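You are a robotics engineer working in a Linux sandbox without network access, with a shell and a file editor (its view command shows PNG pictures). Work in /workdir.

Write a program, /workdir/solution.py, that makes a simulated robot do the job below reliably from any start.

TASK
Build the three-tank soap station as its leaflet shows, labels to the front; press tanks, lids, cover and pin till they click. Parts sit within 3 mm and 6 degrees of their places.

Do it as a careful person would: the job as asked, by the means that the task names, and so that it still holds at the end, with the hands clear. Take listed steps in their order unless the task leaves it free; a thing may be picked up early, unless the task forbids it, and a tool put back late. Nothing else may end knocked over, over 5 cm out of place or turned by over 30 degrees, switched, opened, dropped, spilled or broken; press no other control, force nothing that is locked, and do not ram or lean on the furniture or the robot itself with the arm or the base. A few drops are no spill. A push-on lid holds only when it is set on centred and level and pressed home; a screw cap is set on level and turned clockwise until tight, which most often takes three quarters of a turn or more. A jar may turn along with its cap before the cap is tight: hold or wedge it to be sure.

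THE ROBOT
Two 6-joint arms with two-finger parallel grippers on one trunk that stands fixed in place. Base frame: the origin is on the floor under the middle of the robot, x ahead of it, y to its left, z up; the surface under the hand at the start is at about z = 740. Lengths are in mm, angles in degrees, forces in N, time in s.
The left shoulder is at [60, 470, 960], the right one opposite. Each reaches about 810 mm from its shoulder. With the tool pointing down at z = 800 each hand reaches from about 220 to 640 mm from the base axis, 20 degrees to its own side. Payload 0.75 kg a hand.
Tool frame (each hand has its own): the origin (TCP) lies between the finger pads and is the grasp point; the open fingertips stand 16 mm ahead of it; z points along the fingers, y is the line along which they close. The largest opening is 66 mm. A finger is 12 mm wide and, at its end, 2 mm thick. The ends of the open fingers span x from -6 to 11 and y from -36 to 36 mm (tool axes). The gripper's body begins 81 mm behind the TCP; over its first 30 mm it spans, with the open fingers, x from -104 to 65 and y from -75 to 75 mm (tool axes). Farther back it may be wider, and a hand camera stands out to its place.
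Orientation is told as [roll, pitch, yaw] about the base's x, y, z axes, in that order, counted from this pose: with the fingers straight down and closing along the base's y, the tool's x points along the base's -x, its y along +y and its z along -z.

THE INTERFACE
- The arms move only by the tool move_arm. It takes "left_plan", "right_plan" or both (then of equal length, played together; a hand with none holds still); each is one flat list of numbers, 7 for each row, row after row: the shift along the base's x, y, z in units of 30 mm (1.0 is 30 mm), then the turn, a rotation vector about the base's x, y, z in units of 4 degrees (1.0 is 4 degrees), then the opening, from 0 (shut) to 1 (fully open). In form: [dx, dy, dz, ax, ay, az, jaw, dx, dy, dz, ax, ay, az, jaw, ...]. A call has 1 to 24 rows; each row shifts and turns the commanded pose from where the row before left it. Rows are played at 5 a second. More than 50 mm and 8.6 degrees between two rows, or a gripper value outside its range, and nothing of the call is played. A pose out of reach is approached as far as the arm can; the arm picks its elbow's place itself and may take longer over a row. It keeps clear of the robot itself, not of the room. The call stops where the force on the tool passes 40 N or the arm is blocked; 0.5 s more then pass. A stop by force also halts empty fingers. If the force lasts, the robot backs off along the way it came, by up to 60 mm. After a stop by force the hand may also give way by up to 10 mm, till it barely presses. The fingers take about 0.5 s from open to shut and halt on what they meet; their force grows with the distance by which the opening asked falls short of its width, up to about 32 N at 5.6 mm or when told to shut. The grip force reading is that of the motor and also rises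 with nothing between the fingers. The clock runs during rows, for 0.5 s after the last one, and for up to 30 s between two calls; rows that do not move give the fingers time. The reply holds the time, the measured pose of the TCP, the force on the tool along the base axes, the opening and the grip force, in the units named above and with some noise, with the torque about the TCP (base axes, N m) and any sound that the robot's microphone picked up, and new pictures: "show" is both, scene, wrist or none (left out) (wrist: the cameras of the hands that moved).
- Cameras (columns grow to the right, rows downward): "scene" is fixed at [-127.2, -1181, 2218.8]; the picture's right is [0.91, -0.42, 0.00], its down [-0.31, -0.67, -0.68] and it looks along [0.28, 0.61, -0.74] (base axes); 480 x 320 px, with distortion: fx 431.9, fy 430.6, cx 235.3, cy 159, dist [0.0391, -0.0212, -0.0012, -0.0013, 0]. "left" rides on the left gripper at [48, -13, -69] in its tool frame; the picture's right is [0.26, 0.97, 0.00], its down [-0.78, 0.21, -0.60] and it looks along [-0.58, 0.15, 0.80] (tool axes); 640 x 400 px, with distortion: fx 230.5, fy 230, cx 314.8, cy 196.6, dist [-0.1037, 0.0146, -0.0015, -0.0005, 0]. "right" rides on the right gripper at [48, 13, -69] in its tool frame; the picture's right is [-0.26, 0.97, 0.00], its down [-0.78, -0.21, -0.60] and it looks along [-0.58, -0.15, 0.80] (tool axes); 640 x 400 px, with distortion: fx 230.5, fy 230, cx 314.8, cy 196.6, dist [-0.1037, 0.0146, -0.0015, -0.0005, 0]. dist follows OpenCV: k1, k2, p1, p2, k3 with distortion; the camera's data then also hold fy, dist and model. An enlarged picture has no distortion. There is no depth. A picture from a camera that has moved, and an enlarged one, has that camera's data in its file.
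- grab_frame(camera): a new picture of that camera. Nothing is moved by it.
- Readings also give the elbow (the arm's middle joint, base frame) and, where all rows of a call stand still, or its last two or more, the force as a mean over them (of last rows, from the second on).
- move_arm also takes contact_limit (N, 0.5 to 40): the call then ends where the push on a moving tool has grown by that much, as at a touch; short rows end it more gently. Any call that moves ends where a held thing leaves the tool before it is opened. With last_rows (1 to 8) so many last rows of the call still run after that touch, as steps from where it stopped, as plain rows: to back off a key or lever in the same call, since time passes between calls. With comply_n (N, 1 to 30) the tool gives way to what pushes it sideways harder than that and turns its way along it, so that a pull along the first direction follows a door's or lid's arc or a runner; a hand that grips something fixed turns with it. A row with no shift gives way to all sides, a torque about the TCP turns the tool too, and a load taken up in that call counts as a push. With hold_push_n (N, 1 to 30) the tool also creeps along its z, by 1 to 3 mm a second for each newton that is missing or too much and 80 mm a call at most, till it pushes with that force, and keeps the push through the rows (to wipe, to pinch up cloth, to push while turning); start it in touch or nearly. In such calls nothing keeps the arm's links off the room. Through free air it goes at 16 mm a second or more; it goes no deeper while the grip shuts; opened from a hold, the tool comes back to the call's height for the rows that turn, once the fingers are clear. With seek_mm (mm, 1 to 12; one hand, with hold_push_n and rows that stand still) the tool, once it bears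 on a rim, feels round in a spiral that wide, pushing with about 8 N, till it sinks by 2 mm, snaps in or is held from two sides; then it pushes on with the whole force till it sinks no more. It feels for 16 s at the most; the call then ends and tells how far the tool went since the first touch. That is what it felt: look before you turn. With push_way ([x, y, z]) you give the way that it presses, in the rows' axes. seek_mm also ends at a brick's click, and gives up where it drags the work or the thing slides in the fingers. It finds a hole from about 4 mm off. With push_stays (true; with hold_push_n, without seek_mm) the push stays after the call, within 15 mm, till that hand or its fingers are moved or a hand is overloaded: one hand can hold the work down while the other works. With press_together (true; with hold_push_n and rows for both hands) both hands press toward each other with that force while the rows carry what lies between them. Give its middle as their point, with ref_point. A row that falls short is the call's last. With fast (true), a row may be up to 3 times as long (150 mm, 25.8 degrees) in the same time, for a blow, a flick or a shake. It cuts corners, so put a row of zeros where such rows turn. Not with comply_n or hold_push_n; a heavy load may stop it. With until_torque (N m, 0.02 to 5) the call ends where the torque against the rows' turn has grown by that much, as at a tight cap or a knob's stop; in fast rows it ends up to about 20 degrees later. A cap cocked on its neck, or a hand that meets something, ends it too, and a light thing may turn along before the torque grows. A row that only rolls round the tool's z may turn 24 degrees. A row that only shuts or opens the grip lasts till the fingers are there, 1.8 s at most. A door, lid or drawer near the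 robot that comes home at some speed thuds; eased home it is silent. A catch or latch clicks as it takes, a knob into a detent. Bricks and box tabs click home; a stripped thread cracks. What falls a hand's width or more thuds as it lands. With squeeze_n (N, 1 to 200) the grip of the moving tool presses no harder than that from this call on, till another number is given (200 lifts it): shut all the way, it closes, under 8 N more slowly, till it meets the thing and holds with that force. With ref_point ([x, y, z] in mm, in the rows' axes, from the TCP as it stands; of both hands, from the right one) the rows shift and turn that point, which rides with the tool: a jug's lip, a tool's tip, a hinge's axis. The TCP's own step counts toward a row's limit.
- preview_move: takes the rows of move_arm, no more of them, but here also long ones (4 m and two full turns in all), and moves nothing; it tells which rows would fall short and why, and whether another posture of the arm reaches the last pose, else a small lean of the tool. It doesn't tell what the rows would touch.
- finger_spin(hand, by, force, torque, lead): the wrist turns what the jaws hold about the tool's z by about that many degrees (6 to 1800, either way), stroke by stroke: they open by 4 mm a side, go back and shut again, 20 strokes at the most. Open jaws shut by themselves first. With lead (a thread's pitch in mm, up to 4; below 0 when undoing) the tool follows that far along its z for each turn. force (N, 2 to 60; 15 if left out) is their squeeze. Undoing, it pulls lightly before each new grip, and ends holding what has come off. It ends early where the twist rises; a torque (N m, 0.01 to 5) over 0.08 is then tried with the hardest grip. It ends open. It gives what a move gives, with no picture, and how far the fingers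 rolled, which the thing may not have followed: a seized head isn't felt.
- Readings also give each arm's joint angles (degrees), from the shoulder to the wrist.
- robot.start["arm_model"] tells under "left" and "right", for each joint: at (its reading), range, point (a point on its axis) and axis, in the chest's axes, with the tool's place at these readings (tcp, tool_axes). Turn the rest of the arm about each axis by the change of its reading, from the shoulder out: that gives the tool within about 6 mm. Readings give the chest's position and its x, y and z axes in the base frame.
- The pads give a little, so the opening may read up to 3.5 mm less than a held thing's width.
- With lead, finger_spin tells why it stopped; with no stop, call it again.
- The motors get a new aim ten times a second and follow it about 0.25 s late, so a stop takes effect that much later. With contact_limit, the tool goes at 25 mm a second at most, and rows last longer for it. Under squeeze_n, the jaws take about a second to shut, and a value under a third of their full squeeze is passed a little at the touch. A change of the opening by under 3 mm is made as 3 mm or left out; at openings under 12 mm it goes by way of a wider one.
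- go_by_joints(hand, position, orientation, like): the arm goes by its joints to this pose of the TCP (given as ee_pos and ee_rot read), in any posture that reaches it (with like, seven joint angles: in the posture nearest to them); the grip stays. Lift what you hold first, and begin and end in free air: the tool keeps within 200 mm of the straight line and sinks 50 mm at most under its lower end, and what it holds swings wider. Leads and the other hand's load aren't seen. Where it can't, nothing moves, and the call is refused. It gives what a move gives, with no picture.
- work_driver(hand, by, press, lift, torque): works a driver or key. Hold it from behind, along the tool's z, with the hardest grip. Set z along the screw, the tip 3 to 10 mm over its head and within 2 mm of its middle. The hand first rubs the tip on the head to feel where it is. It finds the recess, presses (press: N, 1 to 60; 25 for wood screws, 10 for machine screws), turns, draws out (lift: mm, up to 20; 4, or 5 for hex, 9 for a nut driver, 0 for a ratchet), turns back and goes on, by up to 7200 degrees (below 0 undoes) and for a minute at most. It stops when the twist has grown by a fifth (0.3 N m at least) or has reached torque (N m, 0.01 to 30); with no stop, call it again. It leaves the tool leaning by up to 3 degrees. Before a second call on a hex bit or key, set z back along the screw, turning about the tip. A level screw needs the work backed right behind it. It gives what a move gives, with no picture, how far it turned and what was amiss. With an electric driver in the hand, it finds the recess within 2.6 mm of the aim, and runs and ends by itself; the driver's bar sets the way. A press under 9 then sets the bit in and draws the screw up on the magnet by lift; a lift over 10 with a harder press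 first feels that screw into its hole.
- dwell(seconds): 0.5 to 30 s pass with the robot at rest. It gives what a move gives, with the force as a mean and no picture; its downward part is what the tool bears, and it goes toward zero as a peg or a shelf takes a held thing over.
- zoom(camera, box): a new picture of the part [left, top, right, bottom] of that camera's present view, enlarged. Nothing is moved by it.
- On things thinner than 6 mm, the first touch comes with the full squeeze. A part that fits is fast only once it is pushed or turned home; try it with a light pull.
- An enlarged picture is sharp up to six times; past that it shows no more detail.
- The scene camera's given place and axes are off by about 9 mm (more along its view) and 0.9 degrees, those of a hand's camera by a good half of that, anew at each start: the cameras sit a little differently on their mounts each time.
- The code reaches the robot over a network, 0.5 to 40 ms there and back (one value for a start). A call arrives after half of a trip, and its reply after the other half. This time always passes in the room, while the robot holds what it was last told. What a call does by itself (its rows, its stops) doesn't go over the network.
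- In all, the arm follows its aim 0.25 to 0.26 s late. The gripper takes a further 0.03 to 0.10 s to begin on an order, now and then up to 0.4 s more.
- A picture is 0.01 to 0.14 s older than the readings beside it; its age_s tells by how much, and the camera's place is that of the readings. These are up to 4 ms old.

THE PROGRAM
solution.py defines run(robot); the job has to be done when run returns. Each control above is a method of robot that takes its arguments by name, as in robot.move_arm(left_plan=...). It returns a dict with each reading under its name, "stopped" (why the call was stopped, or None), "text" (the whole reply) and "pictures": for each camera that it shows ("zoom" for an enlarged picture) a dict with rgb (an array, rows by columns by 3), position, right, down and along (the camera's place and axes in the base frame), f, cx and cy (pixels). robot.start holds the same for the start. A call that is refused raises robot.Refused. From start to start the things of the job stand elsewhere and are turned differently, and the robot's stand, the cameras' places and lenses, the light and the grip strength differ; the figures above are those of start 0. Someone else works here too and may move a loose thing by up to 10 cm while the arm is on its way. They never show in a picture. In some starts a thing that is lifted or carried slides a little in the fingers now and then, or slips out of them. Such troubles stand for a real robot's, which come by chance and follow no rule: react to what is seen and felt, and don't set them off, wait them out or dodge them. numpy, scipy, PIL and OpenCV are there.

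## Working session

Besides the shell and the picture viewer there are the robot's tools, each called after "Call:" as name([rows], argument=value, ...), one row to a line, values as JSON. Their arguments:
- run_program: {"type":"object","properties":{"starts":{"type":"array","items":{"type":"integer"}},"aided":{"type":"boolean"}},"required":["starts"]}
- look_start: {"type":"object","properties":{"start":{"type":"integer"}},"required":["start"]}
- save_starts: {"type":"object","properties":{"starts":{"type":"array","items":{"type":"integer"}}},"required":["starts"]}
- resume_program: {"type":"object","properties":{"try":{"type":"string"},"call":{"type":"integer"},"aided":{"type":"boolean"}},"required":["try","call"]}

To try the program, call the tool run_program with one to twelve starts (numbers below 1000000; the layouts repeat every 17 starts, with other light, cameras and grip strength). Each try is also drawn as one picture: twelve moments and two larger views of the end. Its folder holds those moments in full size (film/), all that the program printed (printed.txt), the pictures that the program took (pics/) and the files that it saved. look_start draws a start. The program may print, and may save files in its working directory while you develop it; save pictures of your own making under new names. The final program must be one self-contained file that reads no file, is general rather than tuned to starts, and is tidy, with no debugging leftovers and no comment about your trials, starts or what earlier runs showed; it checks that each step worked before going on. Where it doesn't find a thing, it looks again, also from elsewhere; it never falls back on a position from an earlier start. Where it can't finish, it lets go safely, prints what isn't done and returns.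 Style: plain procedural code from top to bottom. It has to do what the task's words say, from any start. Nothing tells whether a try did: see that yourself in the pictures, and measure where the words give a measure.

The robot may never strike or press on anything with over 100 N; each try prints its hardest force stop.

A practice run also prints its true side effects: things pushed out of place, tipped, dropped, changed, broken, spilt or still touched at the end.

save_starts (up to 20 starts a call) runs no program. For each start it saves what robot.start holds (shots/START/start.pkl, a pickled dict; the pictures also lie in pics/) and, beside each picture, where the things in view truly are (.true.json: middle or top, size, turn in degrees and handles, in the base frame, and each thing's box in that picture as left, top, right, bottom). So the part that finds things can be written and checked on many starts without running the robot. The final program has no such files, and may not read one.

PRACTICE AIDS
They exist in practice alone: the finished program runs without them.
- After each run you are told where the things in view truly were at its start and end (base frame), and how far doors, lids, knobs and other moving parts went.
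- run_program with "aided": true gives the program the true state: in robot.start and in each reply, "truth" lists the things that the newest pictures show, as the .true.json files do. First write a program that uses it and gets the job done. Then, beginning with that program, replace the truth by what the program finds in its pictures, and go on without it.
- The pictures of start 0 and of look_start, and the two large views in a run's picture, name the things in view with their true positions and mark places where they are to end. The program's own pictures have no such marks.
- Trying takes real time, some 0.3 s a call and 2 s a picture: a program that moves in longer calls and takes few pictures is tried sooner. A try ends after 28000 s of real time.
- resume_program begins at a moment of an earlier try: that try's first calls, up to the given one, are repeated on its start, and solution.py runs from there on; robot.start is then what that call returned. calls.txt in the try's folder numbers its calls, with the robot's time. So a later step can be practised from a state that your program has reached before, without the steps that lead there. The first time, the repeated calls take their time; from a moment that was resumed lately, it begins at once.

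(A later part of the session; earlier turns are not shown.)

```bash
cd /workdir; cat src/45_calib.py src/50_route.py src/55_kinds.py
```

```text
# ----------------------------------------------------------------------------
# Learning the robot's errors while it works: one Kalman filter over each arm's
# joint offsets, base and camera mount, and the places of stand and board
# ----------------------------------------------------------------------------

ARM_DOUBT = (0.7, 0.7, 1, 2.5, 2.5, 2.5, 4, 4, 5, 0.4, 0.4, 0.4, 4, 4, 4, 0.35, 0.35, 0.35)
ARM_DRIFT = (0.01, 0.02, 0.02, 0.03, 0.03, 0.03, 0.1, 0.1, 0.1, 0, 0, 0, 0, 0, 0, 0, 0, 0)
UNMODELLED = covariance(0.3, 0.3, 0.3, 0.06, 0.06, 0.06)
ARM_SLOTS = {"left": slice(0, 18), "right": slice(18, 36)}
MARK_SLOTS = {"stand": slice(36, 39), "board": slice(39, 42)}
ON_PLANE = np.eye(6)[:, [0, 1, 5]]


def camera_pose(arm, joints, error=None):
    error = arm.error if error is None else error
    return (stepped(pose(arm.shoulder), error[..., 6:12]) @ forward(joints + error[..., :6])[0]
            @ stepped(arm.camera, error[..., 12:]))


def arm_view(arm, picture):
    arm.joints = joints_near(arm.joints, shifted(camera_of(picture) @ inv(arm.camera), -arm.shoulder))
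    fingers = finger_blockers(inv(stepped(arm.camera, arm.error[12:])), arm.width)
    view = make_view(picture, camera_pose(arm, arm.joints), arm.cast, fingers)
    view.arm, view.joints = arm, arm.joints
    return view


def refresh(views):
    for view in views:
        view.T = camera_pose(view.arm, view.joints)


def photograph(cell, arm):
    return arm_view(arm, cell.robot.grab_frame(camera=arm.hand)["pictures"][arm.hand])


def close_up(cell, arm, points, narrowest=110):
    """An enlarged view round some points, or none where they are not in the picture."""
    lens, local = arm.lens, apply(inv(camera_pose(arm, arm.joints)), points)
    flat = np.clip(local[:, :2] / np.maximum(local[:, 2:], 10), -1.6, 1.6)
    r2 = np.sum(flat ** 2, 1, keepdims=True)
    pixels = flat * (1 + lens["dist"][0] * r2 + lens["dist"][1] * r2 ** 2) * lens["f"] + [lens["cx"], lens["cy"]]
    size = np.array(np.shape(lens["rgb"])[1::-1])
    low, high = np.clip(pixels.min(0), 0, size), np.clip(pixels.max(0), 0, size)
    if np.any(high - low < 3):
        return []
    extent = size * np.clip(np.max((high - low + 24) / size), narrowest / size[0], 0.8)
    corner = np.clip((low + high - extent) / 2, 0, size - extent)
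    reply = cell.robot.zoom(camera=arm.hand, box=np.r_[corner, corner + extent].astype(int).tolist())
    return [arm_view(arm, reply["pictures"]["zoom"])]


def sensitivity(view, T, on_tool=False):
    """How a thing at T would seem to shift with each of the filter's values."""
    arm, H = view.arm, np.zeros((6, 42))
    errors = arm.error + 0.01 * np.eye(18)
    H[:, ARM_SLOTS[arm.hand]] = step_between(T, view.T @ inv(camera_pose(arm, view.joints, errors)) @ T).T / 0.01
    if on_tool:
        H[:, ARM_SLOTS[arm.hand]][:, :12] = 0
    return H


def move_mark(cell, name, T):
    """Corrects a mark's pose; the stand takes the fitted parts along, the board the loose ones."""
    change, cell.marks[name].T = T @ inv(cell.marks[name].T), T
    for part in cell.parts:
        if part.T is not None and part.fitted == (name == "stand"):
            part.T = change @ part.T


def learn(cell, H, cov, T, fit):
    gain = cell.cov @ H.T @ np.linalg.inv(cov)
    change = gain @ step_between(T, fit.T)
    cell.cov = cell.cov - gain @ (cov - fit.cov) @ gain.T
    cell.cov = (cell.cov + cell.cov.T) / 2
    for arm in cell.arms:
        arm.error = arm.error + change[ARM_SLOTS[arm.hand]]
    for name, slot in MARK_SLOTS.items():
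        move_mark(cell, name, stepped(cell.marks[name].T, ON_PLANE @ change[slot]))


def doubt_mark(cell, name, shift, angle):
    slot = MARK_SLOTS[name]
    cell.cov[slot, slot] += covariance(shift, shift, angle)


def sight_fingers(cell, views):
    """Learns from the open fingers how the camera sits on the hand."""
    refresh(views)
    arm = views[0].arm
    T = tool_pose(arm, views[0].joints)
    H = sensitivity(views[0], T, on_tool=True)
    cov = H @ cell.cov @ H.T + covariance(0.15, 0.15, 0.15, 0.15, 0.15, 0.15)
    bare = [Record(**{**vars(view), "fingers": [], "cache": {}}) for view in views]
    fit = locate(fingers_shape(arm.width), T, cov, bare, tries=4)
    if fit.score > 0.35:
        learn(cell, H, cov, T, fit)
    return fit.score > 0.35


def sight_mark(cell, name, views, others, least=0.35):
    """Learns from the stand or the board where the camera truly is. Gives its pose as these views show it."""
    refresh(views)
    mark, slot = cell.marks[name], ARM_SLOTS[views[0].arm.hand]
    cell.cov[slot, slot] += covariance(*ARM_DRIFT)
    H = sensitivity(views[0], mark.T)
    H[:, MARK_SLOTS[name]] = ON_PLANE
    cov = H @ cell.cov @ H.T + UNMODELLED
    lost = np.trace(cov[:3, :3]) > 5 ** 2
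    fit = locate(mark.outline, mark.T, cov, views, others=others, tries=4 if lost else 1, samples=5000 if lost else 500)
    note(name, views[0].arm.hand, round(fit.score, 2), fit.count, step_between(mark.T, fit.T), np.sqrt(np.diag(cov)))
    if fit.score < least or fit.count < 60:
        return None
    from_camera = inv(views[0].T) @ fit.T
    learn(cell, H, cov, mark.T, fit)
    refresh(views)
    return views[0].T @ from_camera


# ----------------------------------------------------------------------------
# Keeping clear of things: the hand's outline, routes and places to look from
# ----------------------------------------------------------------------------

TABLE_Z, BOARD_Z = 740.0, 750.0
ROOM = make_shape([box(0, 1500, -1200, 1200, 600, TABLE_Z), box(-400, 205, -700, 700, 600, 836),
                   box(-60, 165, 370, 570, 600, 1010), box(-60, 165, -570, -370, 600, 1010),
                   box(-400, -80, -200, 200, 600, 1800)], 500)
BEHIND_BOARD = make_shape([solid([(x, y, z) for x, z in ((170, -10), (270, 290), (600, 290), (600, -10))
                                  for y in (60, 560)]), box(165, 400, -650, -350, -10, 35)], 500)
HAND_BODY = surface_points([box(-38, 38, -76, 76, -100, -81), box(-36, 26, -24, 24, -138, -100),
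                            box(-106, -58, -24, 24, -128, -90), box(-58, -36, -20, 20, -135, -112),
                            lathe(0, 0, (36, -138), (38, -225))], 12)
FINGER_POINTS = np.vstack([(p := surface_points(FINGERS[1].solids, spacing))[(low < p[:, 2]) & (p[:, 2] <= high)]
                           for spacing, low, high in ((1.5, 13, 17), (2.5, -8, 13), (7, -90, -8))])


@functools.lru_cache(maxsize=64)
def hand_points(side, opening):
    """The hand's outline in the tool's frame, and the slack that each point needs."""
    finger = FINGER_POINTS + [0, opening / 2, 0]
    points = np.vstack([finger, finger * [1, -1, 1], HAND_BODY, [[48, -13 * side, -69]]])
    slack = np.r_[np.tile(0.04 * np.maximum(-finger[:, 2], 0), 2), np.full(len(HAND_BODY), 4), 19]
    return points, slack


def arm_clearance(arm, joints, obstacles, opening, load=None, enough=15.0):
    """How far the hand, the forearm and the points of a load stay from the obstacles in each posture."""
    T, places, _ = forward(joints + arm.error[:6])
    points, slack = hand_points(arm.side, opening)
    if load is not None:
        points, slack = np.vstack([points, load]), np.r_[slack, np.zeros(len(load))]
    forearm = places[:, 2, None] + np.linspace(0.3, 1, 8)[:, None] * (places[:, 3] - places[:, 2])[:, None]
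    world = np.concatenate([apply(base_pose(arm) @ T, points), apply(base_pose(arm), forearm)], 1)
    return clearance(world, np.r_[slack, np.full(8, 42)], obstacles, enough)


def things_in_sight(cell, *but):
    """Shapes and poses of all that is known to stand about, other than what is named or held."""
    things = [*cell.marks.values(), *cell.parts]
    left_out = [id(thing) for thing in (*but, *(arm.held for arm in cell.arms))]
    return [(thing.shape, thing.T) for thing in things if thing.T is not None and id(thing) not in left_out]


def obstacles_of(cell, *but):
    return [(ROOM, np.eye(4)), (BEHIND_BOARD, cell.marks["board"].T)] + things_in_sight(cell, *but)


def load_points(arm):
    return None if arm.held is None else apply(arm.in_hand, arm.held.kind.points)


def raised(joints, degrees):
    return np.clip(joints + [0, -degrees, 0.4 * degrees, 0, 0, 0], JOINT_LOW, JOINT_HIGH)


def find_route(cell, arm, goal):
    """Postures to pass on a free way to the goal: straight, over the top, or by random detours."""
    obstacles, load, start = obstacles_of(cell), load_points(arm), arm.joints
    width = max(arm.opening, arm.width)
    ends = arm_clearance(arm, np.array([start, goal]), obstacles, width, load, 25.0)

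    def free(a, b, near_a, near_b):
        count = int(np.abs(b - a) @ [9, 9, 7, 4, 4, 2] / 14) + 3
        path = np.linspace(a, b, count)
        way = np.linspace(0, 14.0 * count, count)
        need = np.minimum(20, np.minimum(near_a - 1.5 + 0.05 * way, near_b - 1.5 + 0.05 * way[::-1]))
        return all(np.all(arm_clearance(arm, path[k::4], obstacles, width, load, 25.0) >= need[k::4])
                   for k in range(min(4, count)))

    def tucked(joints):
        return np.r_[joints[0], arm.parked[1:3], joints[3:]]

    rng, routes = np.random.default_rng(2), [[]]
    for degrees in (8, 16, 28):
        routes += [[raised(goal, degrees)], [raised(start, degrees)], [raised(start, degrees), raised(goal, degrees)]]
    routes += [[raised(start, d), tucked(start), tucked(goal), raised(goal, d)] for d in (20, 8, 0)]
    for _ in range(60):
        first, last = (np.clip(raised(q, 12) + rng.normal(size=6) * 10, JOINT_LOW, JOINT_HIGH) for q in (start, goal))
        routes.append([first, tucked(first), tucked(last), last])
    for route in routes:
        stops, room = [start, *route, goal], [ends[0], *[25] * len(route), ends[1]]
        if all(free(stops[k], stops[k + 1], room[k], room[k + 1]) for k in range(len(stops) - 1)):
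            return stops
    raise Trouble(f"no free way for the {arm.hand} arm")


def travel(cell, arm, goal):
    """Takes an arm to a posture through free air, with the other arm parked."""
    other = cell.arms[arm is cell.arms[0]]
    if goal is not arm.parked and np.abs(other.joints - other.parked).max() > 10:
        travel(cell, other, other.parked)
    stops, arm.way_back = find_route(cell, arm, goal), []
    drive(cell, arm, np.vstack([joint_path(a, b) for a, b in zip(stops, stops[1:])]))


def sphere_directions(count):
    z, angle = 1 - (2 * np.arange(count) + 1) / count, np.arange(count) * np.pi * (3 - 5 ** 0.5)
    return np.c_[np.sqrt(1 - z * z) * np.cos(angle), np.sqrt(1 - z * z) * np.sin(angle), z]


def frames_along(z):
    """Rotations whose third axes are these directions."""
    x = unit(np.cross([0.01, 1, 0.02], z))
    return np.stack([x, np.cross(z, x), z], -1)


def viewpoint(cell, arm, target, toward, distance, but=(), twist=None):
    """A free posture from which the camera sees the target, as nearly from that side as may be."""
    sides = sphere_directions(300)
    sides = sides[(sides @ unit(np.array(toward, float)) > 0.6) & (sides[:, 2] > 0.1)]
    blockers = [thing for thing in things_in_sight(cell, *but) if thing[0] is not BOARD]
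    for shape, T in blockers:
        sides = sides[~ray_hits(shape, apply(inv(T), target), apply(inv(T), target + distance * sides))]
    sides = np.repeat(sides, 12, axis=0)
    R = frames_along(-sides) @ turn(EZ, 30.0 * np.arange(len(sides))) @ turn(EX, -22)
    joints = joints_for(arm, pose(target + distance * sides, R) @ inv(stepped(arm.camera, arm.error[12:])))
    cost = 150 * np.arccos(np.clip(sides @ unit(np.array(toward, float)), -1, 1))
    cost += 0.12 * np.abs(joints - arm.joints)[:, 3:].sum(1) if twist is None else np.abs(joints[:, 5] - twist) / 3
    order = [i for i in np.argsort(cost) if joint_room(joints[i]) > 3]
    for first in range(0, len(order), 20):
        batch = joints[order[first:first + 20]]
        free = arm_clearance(arm, batch, obstacles_of(cell), arm.opening, load_points(arm), 25.0) > 22
        if free.any():
            return batch[free][0]
    return None


def blockers_for(cell, arm, *but):
    """What may hide a thing from this hand's camera."""
    held = [] if arm.held is None or any(arm.held is b for b in but) else [(arm.held.shape, tool_pose(arm) @ arm.in_hand)]
    return held + things_in_sight(cell, *but)


def sight_marks(cell, arm, views):
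    return [sight_mark(cell, name, views, blockers_for(cell, arm, mark)) for name, mark in cell.marks.items()]


# ----------------------------------------------------------------------------
# What is known of each kind of part: how it lies, is held and goes in
# ----------------------------------------------------------------------------

PAD = np.array([3.0, 0, 11])        # the middle of the pads' hold, in the tool's frame


def make_grips(shape, holds):
    """Tool poses in the part's frame: each hold (point, closing line, width, cost) from all round."""
    frames, widths, costs = [], [], []
    for point, line, width, cost in holds:
        for y in (np.array(line, float), -np.array(line, float)):
            z = turn(y, np.arange(0, 360, 10)) @ -EZ
            R = np.stack([np.cross(y, z), np.broadcast_to(y, z.shape), z], -1)
            T = pose(point - R @ PAD, R)
            free = clearance(apply(T, hand_points(0, width + 2)[0]), 0.0, [(shape, np.eye(4))]) > 0.3
            frames += list(T[free])
            widths += [width] * free.sum()
            costs += [cost] * free.sum()
    return Record(T=np.array(frames), width=np.array(widths, float), cost=np.array(costs, float))


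def rest_pose(shape, down):
    """The part lying on the plane z = 0, that side down and its middle over the origin."""
    R = Rotation.align_vectors([-EZ], [unit(np.array(down, float))])[0].as_matrix()
    return pose(-(R @ shape.centre) * [1, 1, 0] - EZ * (shape.corners @ R[2]).min(), R)


def make_kind(name, parts, area, symmetry, downs, steady, holds, seat, depth, press=None):
    """Downs: the sides it may lie on, of which the steady ones will do to put it down.
    Seat: its place in the stand. Depth: how far above that it first meets it.
    Press: for a part that clicks, the points where a fingertip can press it."""
    shape = make_shape(parts, 1.5)
    rests = np.array([rest_pose(shape, down) for down in downs])
    return Record(name=name, solids=parts, shape=shape, sketch=make_shape(parts, 4), points=surface_points(shape.solids, 5), rests=rests, steady=rests[list(steady)],
                  turns=pose(R=turn(EZ, np.arange(symmetry) * 360 / symmetry)), grips=make_grips(shape, holds),
                  area=area, seat=np.array(seat, float), depth=depth, press=press)


PAN = make_kind("drip pan", pan_parts(), (5000, 60000), 1, [-EZ, (0.06, 0, 1)], [0],
                [((-51, 0, 9), EY, 29, 0), ((34.7, 0, 10), EX, 2.5, 25), ((-34.7, 35, 10), EX, 2.5, 25),
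                 ((-34.7, -35, 10), EX, 2.5, 25)], (-4, 0, 10), 0)
PUMP = make_kind("pump", pump_parts(), (100, 5000), 24, [-EZ, (1, 0, -0.227), EZ], [1],
                 [((0, 0, 45), EY, 16, 0), ((0, 0, 22), EY, 20, 5)], (5, 0, 46), 32)
PLATE = make_kind("push plate", plate_parts(), (250, 5000), 1, [-EZ, -EX, (1, 0, -0.78), EY, -EY, EZ, EX], [1, 0],
                  [((-3, 0, 30), EY, 44, 0), ((-5, 0, 22), EY, 44, 2), ((-8, 0, 29), EY, 44, 3), ((-4, 0, 33), EY, 44, 3),
                   ((0, 0, 35), EY, 44, 6), ((0, 0, 32), EX, 19.5, 20),
                   ((-5, 15, 20), EX, 9.3, 25), ((-5, -15, 20), EX, 9.3, 25)], (-32.2, 0, 50), 15.1)
TANK = make_kind("tank", tank_parts(), (1300, 15000), 1, [-EZ, -EX, EX, EY, -EY, EZ], [0, 1, 2, 3, 4],
                 [((0, 0, 86), EX, 46, 0), ((0, 0, 65), EX, 46, 3), ((0, 0, 86), EY, 52, 2), ((0, 0, 55), EY, 52, 4),
                  ((0, 0, 20), EX, 46, 12), ((0, 0, 20), EY, 52, 12),
                  ((0, -14, 86), EX, 46, 8), ((0, 14, 86), EX, 46, 8), ((-14, 0, 86), EY, 52, 10),
                  ((-21.85, 0, 89), EX, 2.3, 25), ((21.85, 0, 89), EX, 2.3, 25)],
                 (5, 0, 81.8), 16.2, [])
LID = make_kind("lid", lid_parts(), (700, 7000), 2, [-EZ, EZ, (1, 0, -0.38), (0, 1, -0.38), EX, EY], [0, 1],
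                [((0, 0, 14), EX, 46, 0), ((0, 0, 14), EY, 52, 2), ((0, -14, 14), EX, 46, 8), ((0, 14, 14), EX, 46, 8),
                 ((-12, 0, 14), EY, 52, 10), ((12, 0, 14), EY, 52, 10)], (5, 0, 174), 6, [(0, 0, 17)])
COVER = make_kind("top cover", cover_parts(), (4000, 50000), 2, [(0.63, 0, -1), -EZ, (0.87, 0, 1), EX], [0],
                  [((0, y, 19), EX, 50, abs(y) / 3) for y in (0, -25, 25)]
                  + [((0, 0, 30), line, 20, 8) for line in turn(EZ, np.arange(0, 180, 22.5)) @ EX],
                  (5, 0, 186), 14, [(0, -22, 23), (0, 22, 23), (0, -90, 23), (0, 90, 23)])
PIN = make_kind("lock pin", pin_parts(), (100, 3000), 2, [(1, 0, 0.186), (1, 0, -0.32), EZ, EY], [0],
                [((x, 0, 21), EY, 26, 4 * abs(x)) for x in (-4, -2.5, -1, 1, 2.5, 4)] + [((0, 0, 28), EX, 5.8, 3)],
                (5, 0, 211), 11, [(0, 0, 36)])
BAYS = (("green", "soap", 60), ("orange", "lotion", 0), ("blue", "gel", -60))


def make_part(name, kind, colour, y=0):
    return Record(name=name, kind=kind, shape=kind.shape, colour=colour, seat=pose(kind.seat + y * EY), T=None,
                  last=None, sure=False, fitted=False, clicked=False, done=False, shunned=[], failures=0)


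def make_parts():
    """All parts, in the leaflet's order."""
    parts = [make_part(PAN.name, PAN, None)]
    parts += [make_part(f"{soap} pump", PUMP, None, y) for _, soap, y in BAYS]
    parts += [make_part(f"{colour} push plate", PLATE, colour, y) for colour, _, y in BAYS]
    parts += [make_part(f"{soap} tank", TANK, colour.replace("orange", "amber"), y) for colour, soap, y in BAYS]
    parts += [make_part(f"{soap} lid", LID, colour, y) for colour, soap, y in BAYS]
    return parts + [make_part(COVER.name, COVER, None), make_part(PIN.name, PIN, "red")]
```

```bash
cd /workdir; cat src/60_find.py
```

```text
# ----------------------------------------------------------------------------
# Finding the board, the stand and the parts
# ----------------------------------------------------------------------------

KIT = make_shape(stand_parts() + board_parts(), 5)
LABEL = np.array([(-23.5, y, z) for y in range(-17, 18, 2) for z in range(44, 61, 2)])
GROUND = np.stack(np.meshgrid(np.arange(-230, 181, 4.0), np.arange(-560, 561, 4.0), [-3.0, 6, 20, 42], indexing="ij"), -1)


def wake(robot):
    """Sets up the state, learns how the cameras sit and parks both arms."""
    middle = pose((500, 0, BOARD_Z))
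    cell = Record(robot=robot, arms=[make_arm(robot.start, hand) for hand in ("left", "right")], parts=make_parts(),
                  marks={name: Record(shape=shape, outline=shape, T=middle) for name, shape in (("stand", STAND), ("board", BOARD))},
                  cov=covariance(*ARM_DOUBT, *ARM_DOUBT, *[0] * 6), heard="")
    for arm in cell.arms:
        sight_fingers(cell, [arm_view(arm, robot.start["pictures"][arm.hand])])
        arm.aim = forward(arm.parked)[0]
        angles = Rotation.from_matrix(arm.aim[:3, :3] @ np.diag([-1.0, 1, -1])).as_euler("xyz", degrees=True)
        take_readings(cell, robot.go_by_joints(hand=arm.hand, position=(arm.aim[:3, 3] + arm.shoulder).tolist(),
                                               orientation=angles.tolist(),
                                               like=np.insert(arm.parked * MIRROR[arm.hand], 2, 0).tolist()))
    return cell


def search_kit(cell, view):
    """The best fit of board and stand anywhere on the table."""
    fits = []
    for x, y in itertools.product((420, 500, 580), (-200, -120, -40, 40, 120)):
        T = pose((x, y, BOARD_Z))
        H = sensitivity(view, T)
        fits.append(locate(KIT, T, H @ cell.cov @ H.T + covariance(30, 30, 0.5, 0.1, 0.1, 3), [view], samples=4000))
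    return max(fits, key=lambda fit: (fit.score - 0.3) * fit.count)


def find_kit(cell):
    """Looks down on the table from on high till board and stand are seen."""
    for y, arm in itertools.product((-40, 60, -140), cell.arms[::-1]):
        posture = viewpoint(cell, arm, np.array([470, y, 800.0]), (-0.5, 0.35 * arm.side, 1), 420, cell.marks.values(), 0)
        if posture is None:
            continue
        travel(cell, arm, posture)
        view = photograph(cell, arm)
        fit = search_kit(cell, view)
        note("kit", fit.score, fit.count, fit.T[:3, 3])
        if fit.score > 0.42 and fit.count > 200:
            for mark in cell.marks.values():
                mark.T = pose((*fit.T[:2, 3], BOARD_Z), turn(EZ, rotvec(fit.T[:3, :3])[2]))
            cell.cov[36:, 36:] = np.tile(covariance(30, 30, 5), (2, 2)) + covariance(*(1.5, 1.5, 0.5) * 2)
            H = sensitivity(view, cell.marks["board"].T)
            H[:, MARK_SLOTS["board"]] = ON_PLANE
            learn(cell, H, H @ cell.cov @ H.T + UNMODELLED, cell.marks["board"].T, fit)
            return
    raise Trouble("the stand is nowhere to be seen")


def find_stand(cell):
    """Looks down on the stand from on high, in case it has been moved."""
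    stand, board = cell.marks["stand"], cell.marks["board"]
    for arm, toward in itertools.product(sorted(cell.arms, key=lambda arm: arm.held is not None), (-0.7, -0.2)):
        posture = viewpoint(cell, arm, apply(stand.T, (0, 0, 80)), (toward, 0.4 * arm.side, 1), 340, [stand, *cell.parts], 0)
        if posture is None:
            continue
        travel(cell, arm, posture)
        views = [photograph(cell, arm)]
        sight_mark(cell, "board", views, blockers_for(cell, arm, board))
        loose = blockers_for(cell, arm, stand, *[part for part in cell.parts if part.fitted])
        fits = [locate(stand.outline, stand.T, covariance(8, 8, 1, 0.3, 0.3, 3), views, others=loose)]
        if fits[0].score < 0.42:
            fits += [locate(stand.outline, shifted(stand.T, (x, y, 0)), covariance(22, 22, 1, 0.3, 0.3, 10), views,
                            others=loose, samples=4000) for x in range(-90, 91, 45) for y in range(-90, 91, 45)]
        fit = max(fits, key=lambda fit: fit.worth)
        note("find stand", round(fits[0].score, 2), round(fit.score, 2), fit.count, step_between(stand.T, fit.T))
        if fit.score > 0.36 and fit.count > 150:
            move_mark(cell, "stand", stepped(stand.T, ON_PLANE @ ON_PLANE.T @ step_between(stand.T, fit.T)))
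            doubt_mark(cell, "stand", 2.0, 0.7)
            sight_mark(cell, "stand", views, blockers_for(cell, arm, stand))
            return
    raise Trouble("the stand is not seen")


def silhouette(view, things, grow=0):
    """The pixels that things cover."""
    mask = np.zeros(view.size[::-1], np.uint8)
    for shape, T in things:
        for piece in shape.solids:
            pixels, depth = project(view, apply(T, piece.points))
            if np.sum(depth > 3) > 2:
                corners = np.clip(pixels[depth > 3], -9000, 9000).round().astype(np.int32)
                cv2.fillConvexPoly(mask, cv2.convexHull(corners), 1)
    return cv2.dilate(mask, np.ones((2 * grow + 1,) * 2, np.uint8)) > 0


def board_mask(cell, view):
    """The pixels whose lines of sight end on the board."""
    lines = rays(view, np.stack(np.meshgrid(*map(np.arange, view.size)), -1))
    reach = (BOARD_Z - view.T[2, 3]) / np.minimum(lines[..., 2:], -1e-3)
    ends = apply(inv(cell.marks["board"].T), view.T[:3, 3] + reach * lines)[..., :2]
    return np.all((ends > BOARD.low[:2] + 2) & (ends < BOARD.high[:2] - 2), -1)


def finger_mask(view):
    return silhouette(view, [(finger, view.T @ T) for finger, T in view.fingers], 4)


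def balance_colours(cell, views):
    """Learns a camera's colour cast from the brown of the board."""
    browns = [chroma(view.rgb)[board_mask(cell, view) & ~finger_mask(view) & (view.rgb[..., 1] > 50)] for view in views]
    views[0].arm.cast[:] = np.median(np.vstack(browns), axis=0) - (0.13, -0.135)
    for view in views:
        view.cache.clear()


def mark_odd(cell, view):
    """Adds to a view's colours where something grey, black or white stands out from board or table."""
    if "odd" in view.cache:
        return
    light = cv2.GaussianBlur(np.log(view.rgb[..., 1] + np.float32(10)), (0, 0), 1.0)
    table = cv2.morphologyEx(light, cv2.MORPH_CLOSE, np.ones((35, 35), np.uint8))
    busy = cv2.morphologyEx(light, cv2.MORPH_GRADIENT, np.ones((7, 7), np.uint8))
    on_board = board_mask(cell, view) | silhouette(view, [(HOLDERS, cell.marks["board"].T)])
    apart = cv2.erode(np.clip(2.5 * np.maximum(table - light, busy) - 0.5, 0, 1), np.ones((3, 3), np.uint8))
    view.cache["odd"] = colour_map(view, "grey") * np.where(on_board, 1, apart)


def likely_places(cell, views, colour, count):
    """Where on the table the views agree on a colour that no known thing accounts for, with the patches' sizes."""
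    points = apply(cell.marks["board"].T, GROUND.reshape(-1, 3))
    known = things_in_sight(cell, cell.marks["board"]) + [(HOLDERS, cell.marks["board"].T)] * (colour == "amber")
    total, seen = np.zeros((2, len(points)))
    for view in views:
        pixels, depth = project(view, points)
        inside = np.flatnonzero(in_picture(view, pixels, depth))
        x, y = np.round(pixels[inside]).astype(int).T
        clear = ~(finger_mask(view) | silhouette(view, known, 1))[y, x]
        total[inside] += clear * colour_map(view, colour)[y, x]
        seen[inside] += np.where(clear, 1, 0.1)
    share = (total / (seen + 0.7)).reshape(GROUND.shape[:3])
    flat, places = cv2.GaussianBlur(share.max(2), (0, 0), 1.5), []
    while len(places) < count and flat.max() > 0.33:
        peak = np.unravel_index(flat.argmax(), flat.shape)
        patches = cv2.connectedComponents((flat > 0.62 * flat[peak]).astype(np.uint8))[1]
        patch = patches == patches[peak]
        middle = GROUND[patch][:, 1].mean(0)
        if colour == "odd" and patch.sum() < 400:
            patch &= np.linalg.norm(GROUND[:, :, 1] - GROUND[peak][1], axis=-1) < 22
            middle = GROUND[patch][:, 1].mean(0)
        places.append((apply(cell.marks["board"].T, middle), 16 * patch.sum()))
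        flat[cv2.dilate(patch.astype(np.uint8), np.ones((7, 7), np.uint8)) > 0] = 0
    return places


def ways_to_lie(cell, kind, place):
    """The part's resting poses round a place, turned every way."""
    local = apply(inv(cell.marks["board"].T), place)[:2]
    inside = min(np.min(local - BOARD.low[:2]), np.min(BOARD.high[:2] - local))
    heights = [BOARD_Z + 1] * int(inside > -12) + [TABLE_Z] * int(inside < 8)
    poses = []
    for rest, height in itertools.product(kind.rests, heights):
        span = 360 / len(kind.turns) if abs(rest[2, 2]) > 0.99 else 360
        poses += list(pose((*place[:2], height), turn(EZ, np.arange(0, span, 18))) @ rest)
    return poses


def scaled(view, place, pixels_per_mm):
    """The view halved till it has about that scale at a place."""
    scale = view.K[0, 0] / np.linalg.norm(place - view.T[:3, 3])
    return halved(view, int(max(np.log2(scale / pixels_per_mm) + 0.5, 0)))


def same_pose(kind, A, B, shift=6.0, angle=20.0):
    middles = apply(A, kind.shape.centre), apply(B, kind.shape.centre)
    return np.linalg.norm(middles[0] - middles[1]) < shift and gap(A @ kind.turns, B)[1].min() < angle


def rough_poses(kind, colour, guesses, views, others, reach, count):
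    """The few of the guesses, shifted a little, whose outlines best match the views."""
    shifts = np.arange(-reach, reach + 1, reach / 5)
    steps = np.array([(x, y, 0, 0, 0, yaw) for x in shifts for y in shifts for yaw in (-6, 0, 6)])
    rated = []
    for T in guesses:
        middle = pose(apply(T, kind.shape.centre), T[:3, :3])
        scores = 0
        for view in views:
            edges = visible_edges(kind.sketch, T, view, others)
            edges.points = edges.points - kind.shape.centre
            scores = scores + (score_steps(edges, middle, steps, 2, colour, 50) - 0.15) * np.sqrt(edges.outer.sum())
        rated.append((scores.max(), stepped(middle, steps[scores.argmax()]) @ pose(-kind.shape.centre)))
    poses = []
    for _, T in sorted(rated, key=lambda entry: -entry[0]):
        if len(poses) < count and not any(same_pose(kind, T, other) for other in poses):
            poses.append(T)
    return poses


def about_middle(kind, T, *sigmas):
    """The covariance of a pose whose middle shifts and turns by that much."""
    lever = np.eye(6)
    lever[:3, 3:] = np.cross(np.eye(3), T[:3, 3] - apply(T, kind.shape.centre)).T * DEG
    return lever @ covariance(*sigmas) @ lever.T


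def label_worth(part, T, view, others):
    """Above zero where the view shows a label where this pose of a tank has it, below where it shows none."""
    points = apply(T, LABEL)
    pixels, depth = project(view, points)
    shown = in_picture(view, pixels, depth) & ~behind(view, points, others)
    if part.kind is not TANK or not shown.any() or unit(view.T[:3, 3] - points[0]) @ -T[:3, 0] < 0.2:
        return 0.0
    x, y = np.round(pixels[shown]).astype(int).T
    return 150 * np.sum(0.6 - colour_map(view, part.colour)[y, x]) / len(points)


def weigh_poses(cell, part, place, views, reach, count):
    """Fits of the ways in which a part may lie at a place, the best first. Each view may be a little off."""
    kind, others, fits = part.kind, things_in_sight(cell, part), []
    coarse = [scaled(view, place, 1.0) for view in views]
    for view in coarse:
        mark_odd(cell, view)
    guesses = ways_to_lie(cell, kind, place) + ([] if part.T is None else [part.T])
    for T in rough_poses(kind, part.colour or "odd", guesses, coarse[-3:], others, reach, count):
        prior = np.linalg.inv(about_middle(kind, T, 5, 5, 2.5, 8, 8, 8))
        T = fit_pose(kind.sketch, T, coarse, prior, part.colour, others, (6, 5, 4)).T
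        prior, singles = np.linalg.inv(about_middle(kind, T, 1, 1, 1, 1.5, 1.5, 1.5)), []
        for view, rough in zip(views, coarse):
            single = fit_pose(kind.sketch, T, [rough], prior, part.colour, others, (4,))
            if view is not rough:
                single = fit_pose(kind.shape, single.T, [scaled(view, place, 2.8)], prior, part.colour, others, (6, 4), T)
            single.worth += label_worth(part, single.T, rough, others)
            singles.append(single)
        counts = np.array([single.count + 1 for single in singles])
        middle = stepped(T, counts @ step_between(T, np.array([single.T for single in singles])) / counts.sum())
        fits.append(Record(T=middle, worth=sum(single.worth for single in singles), count=counts.sum(),
                           score=counts @ [single.score for single in singles] / counts.sum()))
    return sorted(fits, key=lambda fit: -fit.worth)


def guess_part(cell, part, place, views):
    """How well, and in what pose, a part would account for a patch in the clearest of the wide views."""
    others = things_in_sight(cell, part)
    probes = place + np.array(list(itertools.product((-15, 15), (-15, 15), (5, 25))))

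    def clearness(view):
        shown = in_picture(view, *project(view, probes)) & ~behind(view, probes, others)
        return shown.sum() / (150 + np.linalg.norm(place - view.T[:3, 3]))

    return weigh_poses(cell, part, place, sorted(views, key=clearness)[-4:], 10 + part.shape.radius / 6, 5)[0]


def find_parts(cell, views):
    """Gives the parts that have no pose the patches that suit them best."""
    for view in views:
        mark_odd(cell, view)
    for family in (("green",), ("blue",), ("amber", "orange"), ("red",), (None,)):
        fits = {}
        while missing := {p.kind.name: p for p in cell.parts if p.T is None and p.colour in family}:
            offers = []
            places = likely_places(cell, views, family[0] or "odd", 3 if family[0] else 7)
            for (place, area), (name, part) in itertools.product(places, missing.items()):
                if part.kind.area[0] < area < part.kind.area[1]:
                    key = next((k for k in fits if k[0] == name and np.linalg.norm(k[1:] - place) < 7), (name, *place))
                    if key not in fits:
                        fits[key] = guess_part(cell, part, place, views)
                        note(part.name, place, area, round(fits[key].score, 2), round(fits[key].worth), fits[key].count, round(tilt_of(fits[key].T)))
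                    offers.append((fits[key].worth / np.sqrt(fits[key].count), part, key))
            worth, part, key = max(offers, key=lambda offer: offer[0], default=(0, None, None))
            if worth < 0.3:
                break
            part.T, part.sure, fits[key].worth = fits[key].T, False, 0


def look_over(cell, arm, y, toward, twist):
    """A wide view of a stretch of the board, from which the arm's errors are learnt too."""
    posture = viewpoint(cell, arm, apply(cell.marks["board"].T, (-30, y, 20)), toward, 340, [cell.marks["stand"]], twist)
    if posture is None:
        return []
    travel(cell, arm, posture)
    views = [photograph(cell, arm)]
    sight_marks(cell, arm, views)
    return views


def survey(cell):
    views = []
    for arm in cell.arms[::-1]:
        own = []
        for y, toward, twist in ((90, (-0.5, 0.5, 1), 0), (200, (-0.7, 0, 1), -70), (300, (0, 0, 1), 70),
                                 (330, (-0.6, 0.6, 1), 0), (260, (0.1, 0.7, 1), -110), (150, (-1, 0.5, 0.8), 110)):
            own += look_over(cell, arm, y * arm.side, np.multiply(toward, (1, arm.side, 1)), twist * arm.side)
            if len(own) in (1, 4) and arm.held is None:
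                sight_fingers(cell, close_up(cell, arm, apply(tool_pose(arm), [(0, -45, 16), (0, 45, 16), (0, 0, -15)])))
        refresh(own)
        balance_colours(cell, own)
        views += own
    refresh(views)
    return views


def find_missing(cell):
    """Looks again for what has no pose: first round where it last was, then everywhere."""
    missing = [part for part in cell.parts if part.T is None]
    if missing and all(part.last is not None for part in missing):
        views = []
        for place in (apply(part.last, part.shape.centre) for part in missing):
            arm = nearer_arm(cell, place)
            y = apply(inv(cell.marks["board"].T), place)[1]
            for toward, twist in (((-0.8, 0.1, 1), -60), ((-0.3, 0.8, 1), 0), ((0, 0, 1), 70)):
                views += look_over(cell, arm, y, np.multiply(toward, (1, arm.side, 1)), twist * arm.side)
        refresh(views)
        find_parts(cell, views)
    for _ in range(2):
        if any(part.T is None for part in cell.parts):
            views = survey(cell)
            for view in views:
                drop_the_vanished(cell, view)
            find_parts(cell, views)


def lose(part):
    part.last, part.T = part.last if part.T is None else part.T, None
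    part.sure = part.fitted = part.clicked = part.done = False


def drop_the_vanished(cell, view):
    """Forgets the poses of loose parts that a view plainly shows not to be there."""
    for part in cell.parts:
        if part.T is not None and not part.fitted and part is not view.arm.held:
            middle = apply(part.T, part.shape.centre)
            points = middle + 0.6 * (apply(part.T, part.kind.points) - middle)
            pixels, depth = project(view, points)
            shown = in_picture(view, pixels, depth, 10) & ~behind(view, points, blockers_for(cell, view.arm, part))
            if shown.mean() > 0.6 and depth.mean() < 420:
                x, y = np.round(pixels[shown]).astype(int).T
                if colour_map(view, part.colour or "grey")[y, x].mean() < 0.12:
                    note("vanished", part.name)
                    lose(part)


def nearer_arm(cell, place):
    return min(cell.arms, key=lambda arm: np.linalg.norm(place - arm.shoulder))


def grounded(cell, part, T):
    """The pose set down on the board or the table, where it is within a trifle of that."""
    lowest = apply(T, part.shape.corners)[:, 2].min()
    level = BOARD_Z if lowest > (BOARD_Z + TABLE_Z) / 2 else TABLE_Z
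    return shifted(T, EZ * (level - lowest) * (-5 < lowest - level < 2.5))


def inspect(cell, part):
    """Looks closely at a part from several sides, till it is plain how it lies."""
    place = apply(part.T, part.shape.centre)
    arm, views, fits = nearer_arm(cell, place), [], []
    level = part.T[:3, np.argsort(np.abs(part.T[2, :3]))[:2]].T * [1, 1, 0]
    sides = unit(np.vstack([level, -level])) @ turn(EZ, 20)
    for side in [*sides[np.argsort(-sides @ (arm.shoulder - place))], 0 * EZ]:
        posture = viewpoint(cell, arm, place, side + EZ, 165 + 0.6 * part.shape.radius, [part])
        if posture is None:
            continue
        travel(cell, arm, posture)
        views += close_up(cell, arm, place + (part.shape.radius + 12) * sphere_directions(30))
        if len(views) < 2:
            continue
        refresh(views)
        fits = weigh_poses(cell, part, place, views, 10, 8)
        rival = max([fit.worth for fit in fits if not same_pose(part.kind, fit.T, fits[0].T)], default=0)
        note("inspect", part.name, len(views), round(fits[0].score, 2), round(fits[0].worth), round(rival), round(tilt_of(fits[0].T)))
        if fits[0].worth - max(rival, 0) > 30 or (len(views) > 2 and fits[0].worth < 0):
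            break
    if not fits or fits[0].worth < 20:
        lose(part)
        raise Trouble(f"the {part.name} is not where it seemed to be")
    part.T, part.sure = grounded(cell, part, fits[0].T), True
```

```bash
cd /workdir; cat src/70_plan.py; cat dev/dbg.py dev/t_work.py dev/build.py dev/ed.py
```

```text
# ----------------------------------------------------------------------------
# Choosing hand and grip. Where no one grip suits both the part as it lies and
# its seat, the part is put down on a free spot of the board and taken anew
# ----------------------------------------------------------------------------

BACK_OFF = pose((0, 0, -38))
RELAY_COST = 150.0


def jaw_for(width):
    return min(max(width + 10, 13.0), FULL_WIDTH)


def seat_of(cell, part):
    return cell.marks["stand"].T @ part.seat


def way_to_seat(kind):
    """Shifts from the seat, in the stand's axes, that a part passes on its way in."""
    if kind is PAN:
        return np.array([(-85, 0, 28), (-45, 0, 22), (-28, 0, 3), (0, 0, 1.0)])
    return np.array([(-35 if kind is PIN else -58, 0, kind.depth + 16), (0, 0, kind.depth + 8), (0, 0, 0.0)])


def way_to_rest(kind):
    return np.array([(0, 0, {PUMP.name: 42, PAN.name: 40}.get(kind.name, 28)), (0, 0, 0.0)])


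def way_from(cell, part):
    """Shifts that a part passes as it is taken up, the last first: a pan in the stand is drawn out."""
    if part.kind is PAN and gap(part.T, seat_of(cell, part))[0] < 45:
        return (way_to_seat(PAN) - EZ) @ part.T[:3, :3].T
    return way_to_rest(part.kind)


def passes(tools, way):
    """The tool's poses on the way of a part, and backed off from its end."""
    return np.stack([shifted(tools, shift) for shift in way] + [tools @ BACK_OFF])


def posture_cost(arm, tools, way):
    """How awkward the postures are for these tool poses; infinite where they are out of reach."""
    cost = np.full(tools.shape[:-2], np.inf)
    wrist = tools[..., :3, 3] - HAND * tools[..., :3, 2]
    near = (np.linalg.norm(wrist - arm.shoulder, axis=-1) < 612) & (wrist[..., 2] > TABLE_Z + 45)
    joints = joints_for(arm, passes(tools[near], way))
    room, swing = joint_room(joints).min(0), np.ptp(joints, axis=0).max(-1)
    bend = np.maximum(32 - joints[..., 4].min(0), 0) + 2 * np.maximum(45 - joints[..., 2].min(0), 0)
    cost[near] = np.where((room > 1.5) & (swing < 45), 60 / (np.maximum(room, 0) + 1) + 0.5 * bend + 0.2 * swing, np.inf)
    return cost


def crowding_cost(cell, arm, part, tool, width, way):
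    """How near the hand comes to other things on that way; infinite where it would touch."""
    poses = passes(tool, way)
    poses = np.concatenate([poses, stepped(poses[:-1], step_between(poses[:-1], poses[1:]) / 2)])
    free = arm_clearance(arm, joints_for(arm, poses), obstacles_of(cell, part), jaw_for(width)).min()
    return 50 / (free + 0.5) if free > 0.8 else np.inf


def room_map(cell, part):
    """For the board in cells of 3 mm, how far the nearest other thing is."""
    free, back = np.ones((320, 140), np.uint8), inv(cell.marks["board"].T)
    for shape, T in [(HOLDERS, cell.marks["board"].T)] + things_in_sight(cell, part, cell.marks["board"]):
        for piece in shape.solids:
            cells = apply(back @ T, piece.points)[:, :2] / 3 + [75, 160]
            cv2.fillConvexPoly(free, cv2.convexHull(np.round(cells).astype(np.int32)), 0)
    return 3 * cv2.distanceTransform(free, cv2.DIST_L2, 5)


def relay_poses(cell, part, each=7):
    """Roomy places on the board to put a part down, in each of its steady poses and turned every way."""
    room, board, poses = room_map(cell, part), cell.marks["board"].T, []
    grid = np.array([(x, y, 0) for x in range(-168, 120, 9) for y in range(-390, 391, 9)], float)
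    remote = 0.08 * np.abs(apply(board, grid)[:, 1]) + 0.15 * np.maximum(grid[:, 0] + 60, 0)
    for rest in part.kind.steady:
        for T in pose(R=turn(EZ, np.arange(0, 360, 20))) @ rest:
            points = apply(T, part.kind.points)[:, :2]
            cells = np.unique(np.round(points / 9) * 3, axis=0) + grid[:, None, :2] / 3 + [75, 160]
            free = room[np.clip(cells[..., 1], 0, 319).astype(int), np.clip(cells[..., 0], 0, 139).astype(int)].min(1)
            borne = np.all((grid[:, :2] + 0.6 * points.min(0) - 12 > BOARD.low[:2])
                           & (grid[:, :2] + 0.6 * points.max(0) + 12 < BOARD.high[:2]), 1)
            worth = np.where(borne & (free > 8), np.minimum(free, 45) - remote, -np.inf)
            for _ in range(each):
                if np.isfinite(worth.max()):
                    spot = grid[worth.argmax()]
                    poses.append(board @ shifted(T, spot))
                    worth[np.linalg.norm(grid - spot, axis=1) < 45] = -np.inf
    return np.array(poses).reshape(-1, 4, 4)


def cheapest_chain(costs):
    """Stops and holds from the first stop to the second, by what each hold costs at each stop."""
    reach, came, best, chain = np.full(len(costs), np.inf), [], np.inf, None
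    reach[0] = 0
    for moves in range(1, 5):
        taken = reach[:, None] + costs
        total = taken.min(0) + costs
        came.append((taken.argmin(0), total.argmin(1)))
        reach = total.min(1) + RELAY_COST
        if reach[1] < best:
            best, chain, stop = reach[1], [], 1
            for source, hold in came[::-1]:
                chain.insert(0, (source[hold[stop]], stop, hold[stop]))
                stop = chain[0][0]
        reach[:2] = np.inf
    return chain


def plan_moves(cell, part, relays=None):
    """The moves that take a part to its seat, each with its hand, grip and the part's two poses."""
    kind, grips = part.kind, part.kind.grips
    stops = np.concatenate([[part.T, seat_of(cell, part)], np.zeros((0, 4, 4)) if relays is None else relays])
    ways = [way_from(cell, part), way_to_seat(kind) @ stops[1, :3, :3].T] + [way_to_rest(kind)] * (len(stops) - 2)
    tools = (stops[:, None] @ kind.turns)[:, :, None] @ grips.T
    costs = np.stack([np.concatenate([posture_cost(arm, tools[k], ways[k.start]) for k in (slice(0, 1), slice(1, 2))]
                                     + ([posture_cost(arm, tools[2:], ways[2])] if len(stops) > 2 else []))
                      for arm in cell.arms], 2) + grips.cost
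    lowest = np.array([(hand_points(0, jaw_for(width))[0][::3] @ tools[..., g, 2, :3, None])[..., 0].min(-1)
                       for g, width in enumerate(grips.width)]).transpose(1, 2, 0) + tools[..., 2, 3]
    costs[2:] += np.where(lowest[2:] > BOARD_Z + 0.5, 8, np.inf)[:, :, None]
    costs[:2] += 8
    for hand, grip, stop, penalty in part.shunned:
        costs[stop, :, hand] += penalty * np.exp(-(gap(grips.T, grip)[1] / 25) ** 2)
    checked = set()
    while chain := cheapest_chain(costs.min(1).reshape(len(stops), -1)):
        moves, sure = [], True
        for start, end, hold in chain:
            hand, g = divmod(hold, len(grips.T))
            twists = [costs[stop, :, hand, g].argmin() for stop in (start, end)]
            for stop, twist in zip((start, end), twists):
                if (stop, twist, hold) not in checked:
                    checked.add((stop, twist, hold))
                    extra = crowding_cost(cell, cell.arms[hand], part, tools[stop, twist, g], grips.width[g], ways[stop]) - 8
                    costs[stop, twist, hand, g] += extra
                    sure = sure and extra < 1
            moves.append(Record(arm=cell.arms[hand], grip=grips.T[g], width=grips.width[g], final=end == 1,
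                                twist=kind.turns[twists[0]], end=stops[end] @ kind.turns[twists[1]]))
        if sure:
            return moves
        if len(checked) > 4000:
            break
    return plan_moves(cell, part, relay_poses(cell, part)) if relays is None else None
LOG=open('log.txt','w'); CALLS=[0]
def note(*a): print(CALLS[0],*[np.round(x,2) if isinstance(x,(float,list)) and not (isinstance(x,list) and (not x or isinstance(x[0],(str,tuple)))) else x for x in a],file=LOG,flush=True)
def pack(views): return [Record(jpg=cv2.imencode('.png',v.rgb)[1],K=v.K,hand=v.arm.hand,joints=v.joints,size=v.size,width=v.arm.width) for v in views]
class Counted:
    def __init__(s,r): s.r=r; s.start=r.start; s.Refused=r.Refused
    def __getattr__(s,n):
        def f(**k):
            CALLS[0]+=1; return getattr(s.r,n)(**k)
        return f
def checkpoint(cell,tag):
    st=dict(calls=CALLS[0],arms=[{k:v for k,v in vars(a).items() if k!='held'} for a in cell.arms],marks={k:m.T for k,m in cell.marks.items()},cov=cell.cov,parts=[{k:v for k,v in vars(p).items() if k not in('kind','shape')} for p in cell.parts])
    pickle.dump(st,open('ck_%04d.pkl'%CALLS[0],'wb')); note('CHECKPOINT',tag)
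def restore(robot,path):
    st=pickle.load(open(path,'rb')); CALLS[0]=st['calls']
    cell=Record(robot=robot,arms=[Record(**{'held':None,'way_back':[],**a}) for a in st['arms']],marks={k:Record(shape=STAND if k=='stand' else BOARD,outline=STAND if k=='stand' else BOARD,T=T) for k,T in st['marks'].items()},cov=st['cov'],parts=make_parts(),heard='')
    for p,d in zip(cell.parts,st['parts']): vars(p).update(d)
    for p in cell.parts:
        if p.fitted and 'done' not in st['parts'][0]: p.done=True; p.T=cell.marks['stand'].T@nearest_seat(p,inv(cell.marks['stand'].T)@p.T)
    for p,q in zip(cell.parts,make_parts()): p.seat=q.seat
    outline_station(cell)
    return cell
import traceback
def run(robot):
    robot=Counted(robot)
    try:
        if RESUME: cell=restore(robot,RESUME)
        else:
            cell=wake(robot); find_kit(cell); find_missing(cell)
        for kind in (PAN,PUMP,PLATE,TANK,LID,COVER,PIN)[:LAST]:
            do_step(cell,[p for p in cell.parts if p.kind is kind])
        for arm in cell.arms: travel(cell,arm,arm.parked)
    except Exception as e:
        print('END',e); note(traceback.format_exc())
    checkpoint(cell,'end')
import glob,sys
src=''.join(open(f).read() for f in sorted(glob.glob('/workdir/src/*.py')))
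if len(sys.argv)>1: src+='\n\nimport pickle\nRESUME=None;LAST=99\nnp.set_printoptions(precision=1,suppress=True,linewidth=170)\n'+'\n'.join(f if '=' in f else open(f).read() for f in sys.argv[1:])
open('/workdir/solution.py','w').write(src); compile(src,'s','exec'); print(len(src.splitlines()),'lines')
def sub(f,a,b):
    f='/workdir/src/'+f; s=open(f).read(); assert a in s,(f,a); open(f,'w').write(s.replace(a,b))
def func(f,name,text):
    import re
    f='/workdir/src/'+f; s=open(f).read(); a=s.index('def '+name+'('); m=re.search(r'\n\n\n',s[a:]); b=a+m.start() if m else len(s.rstrip('\n'))
    open(f,'w').write(s[:a]+text.strip('\n')+s[b:] if text else s[:a-3]+s[b:])
```

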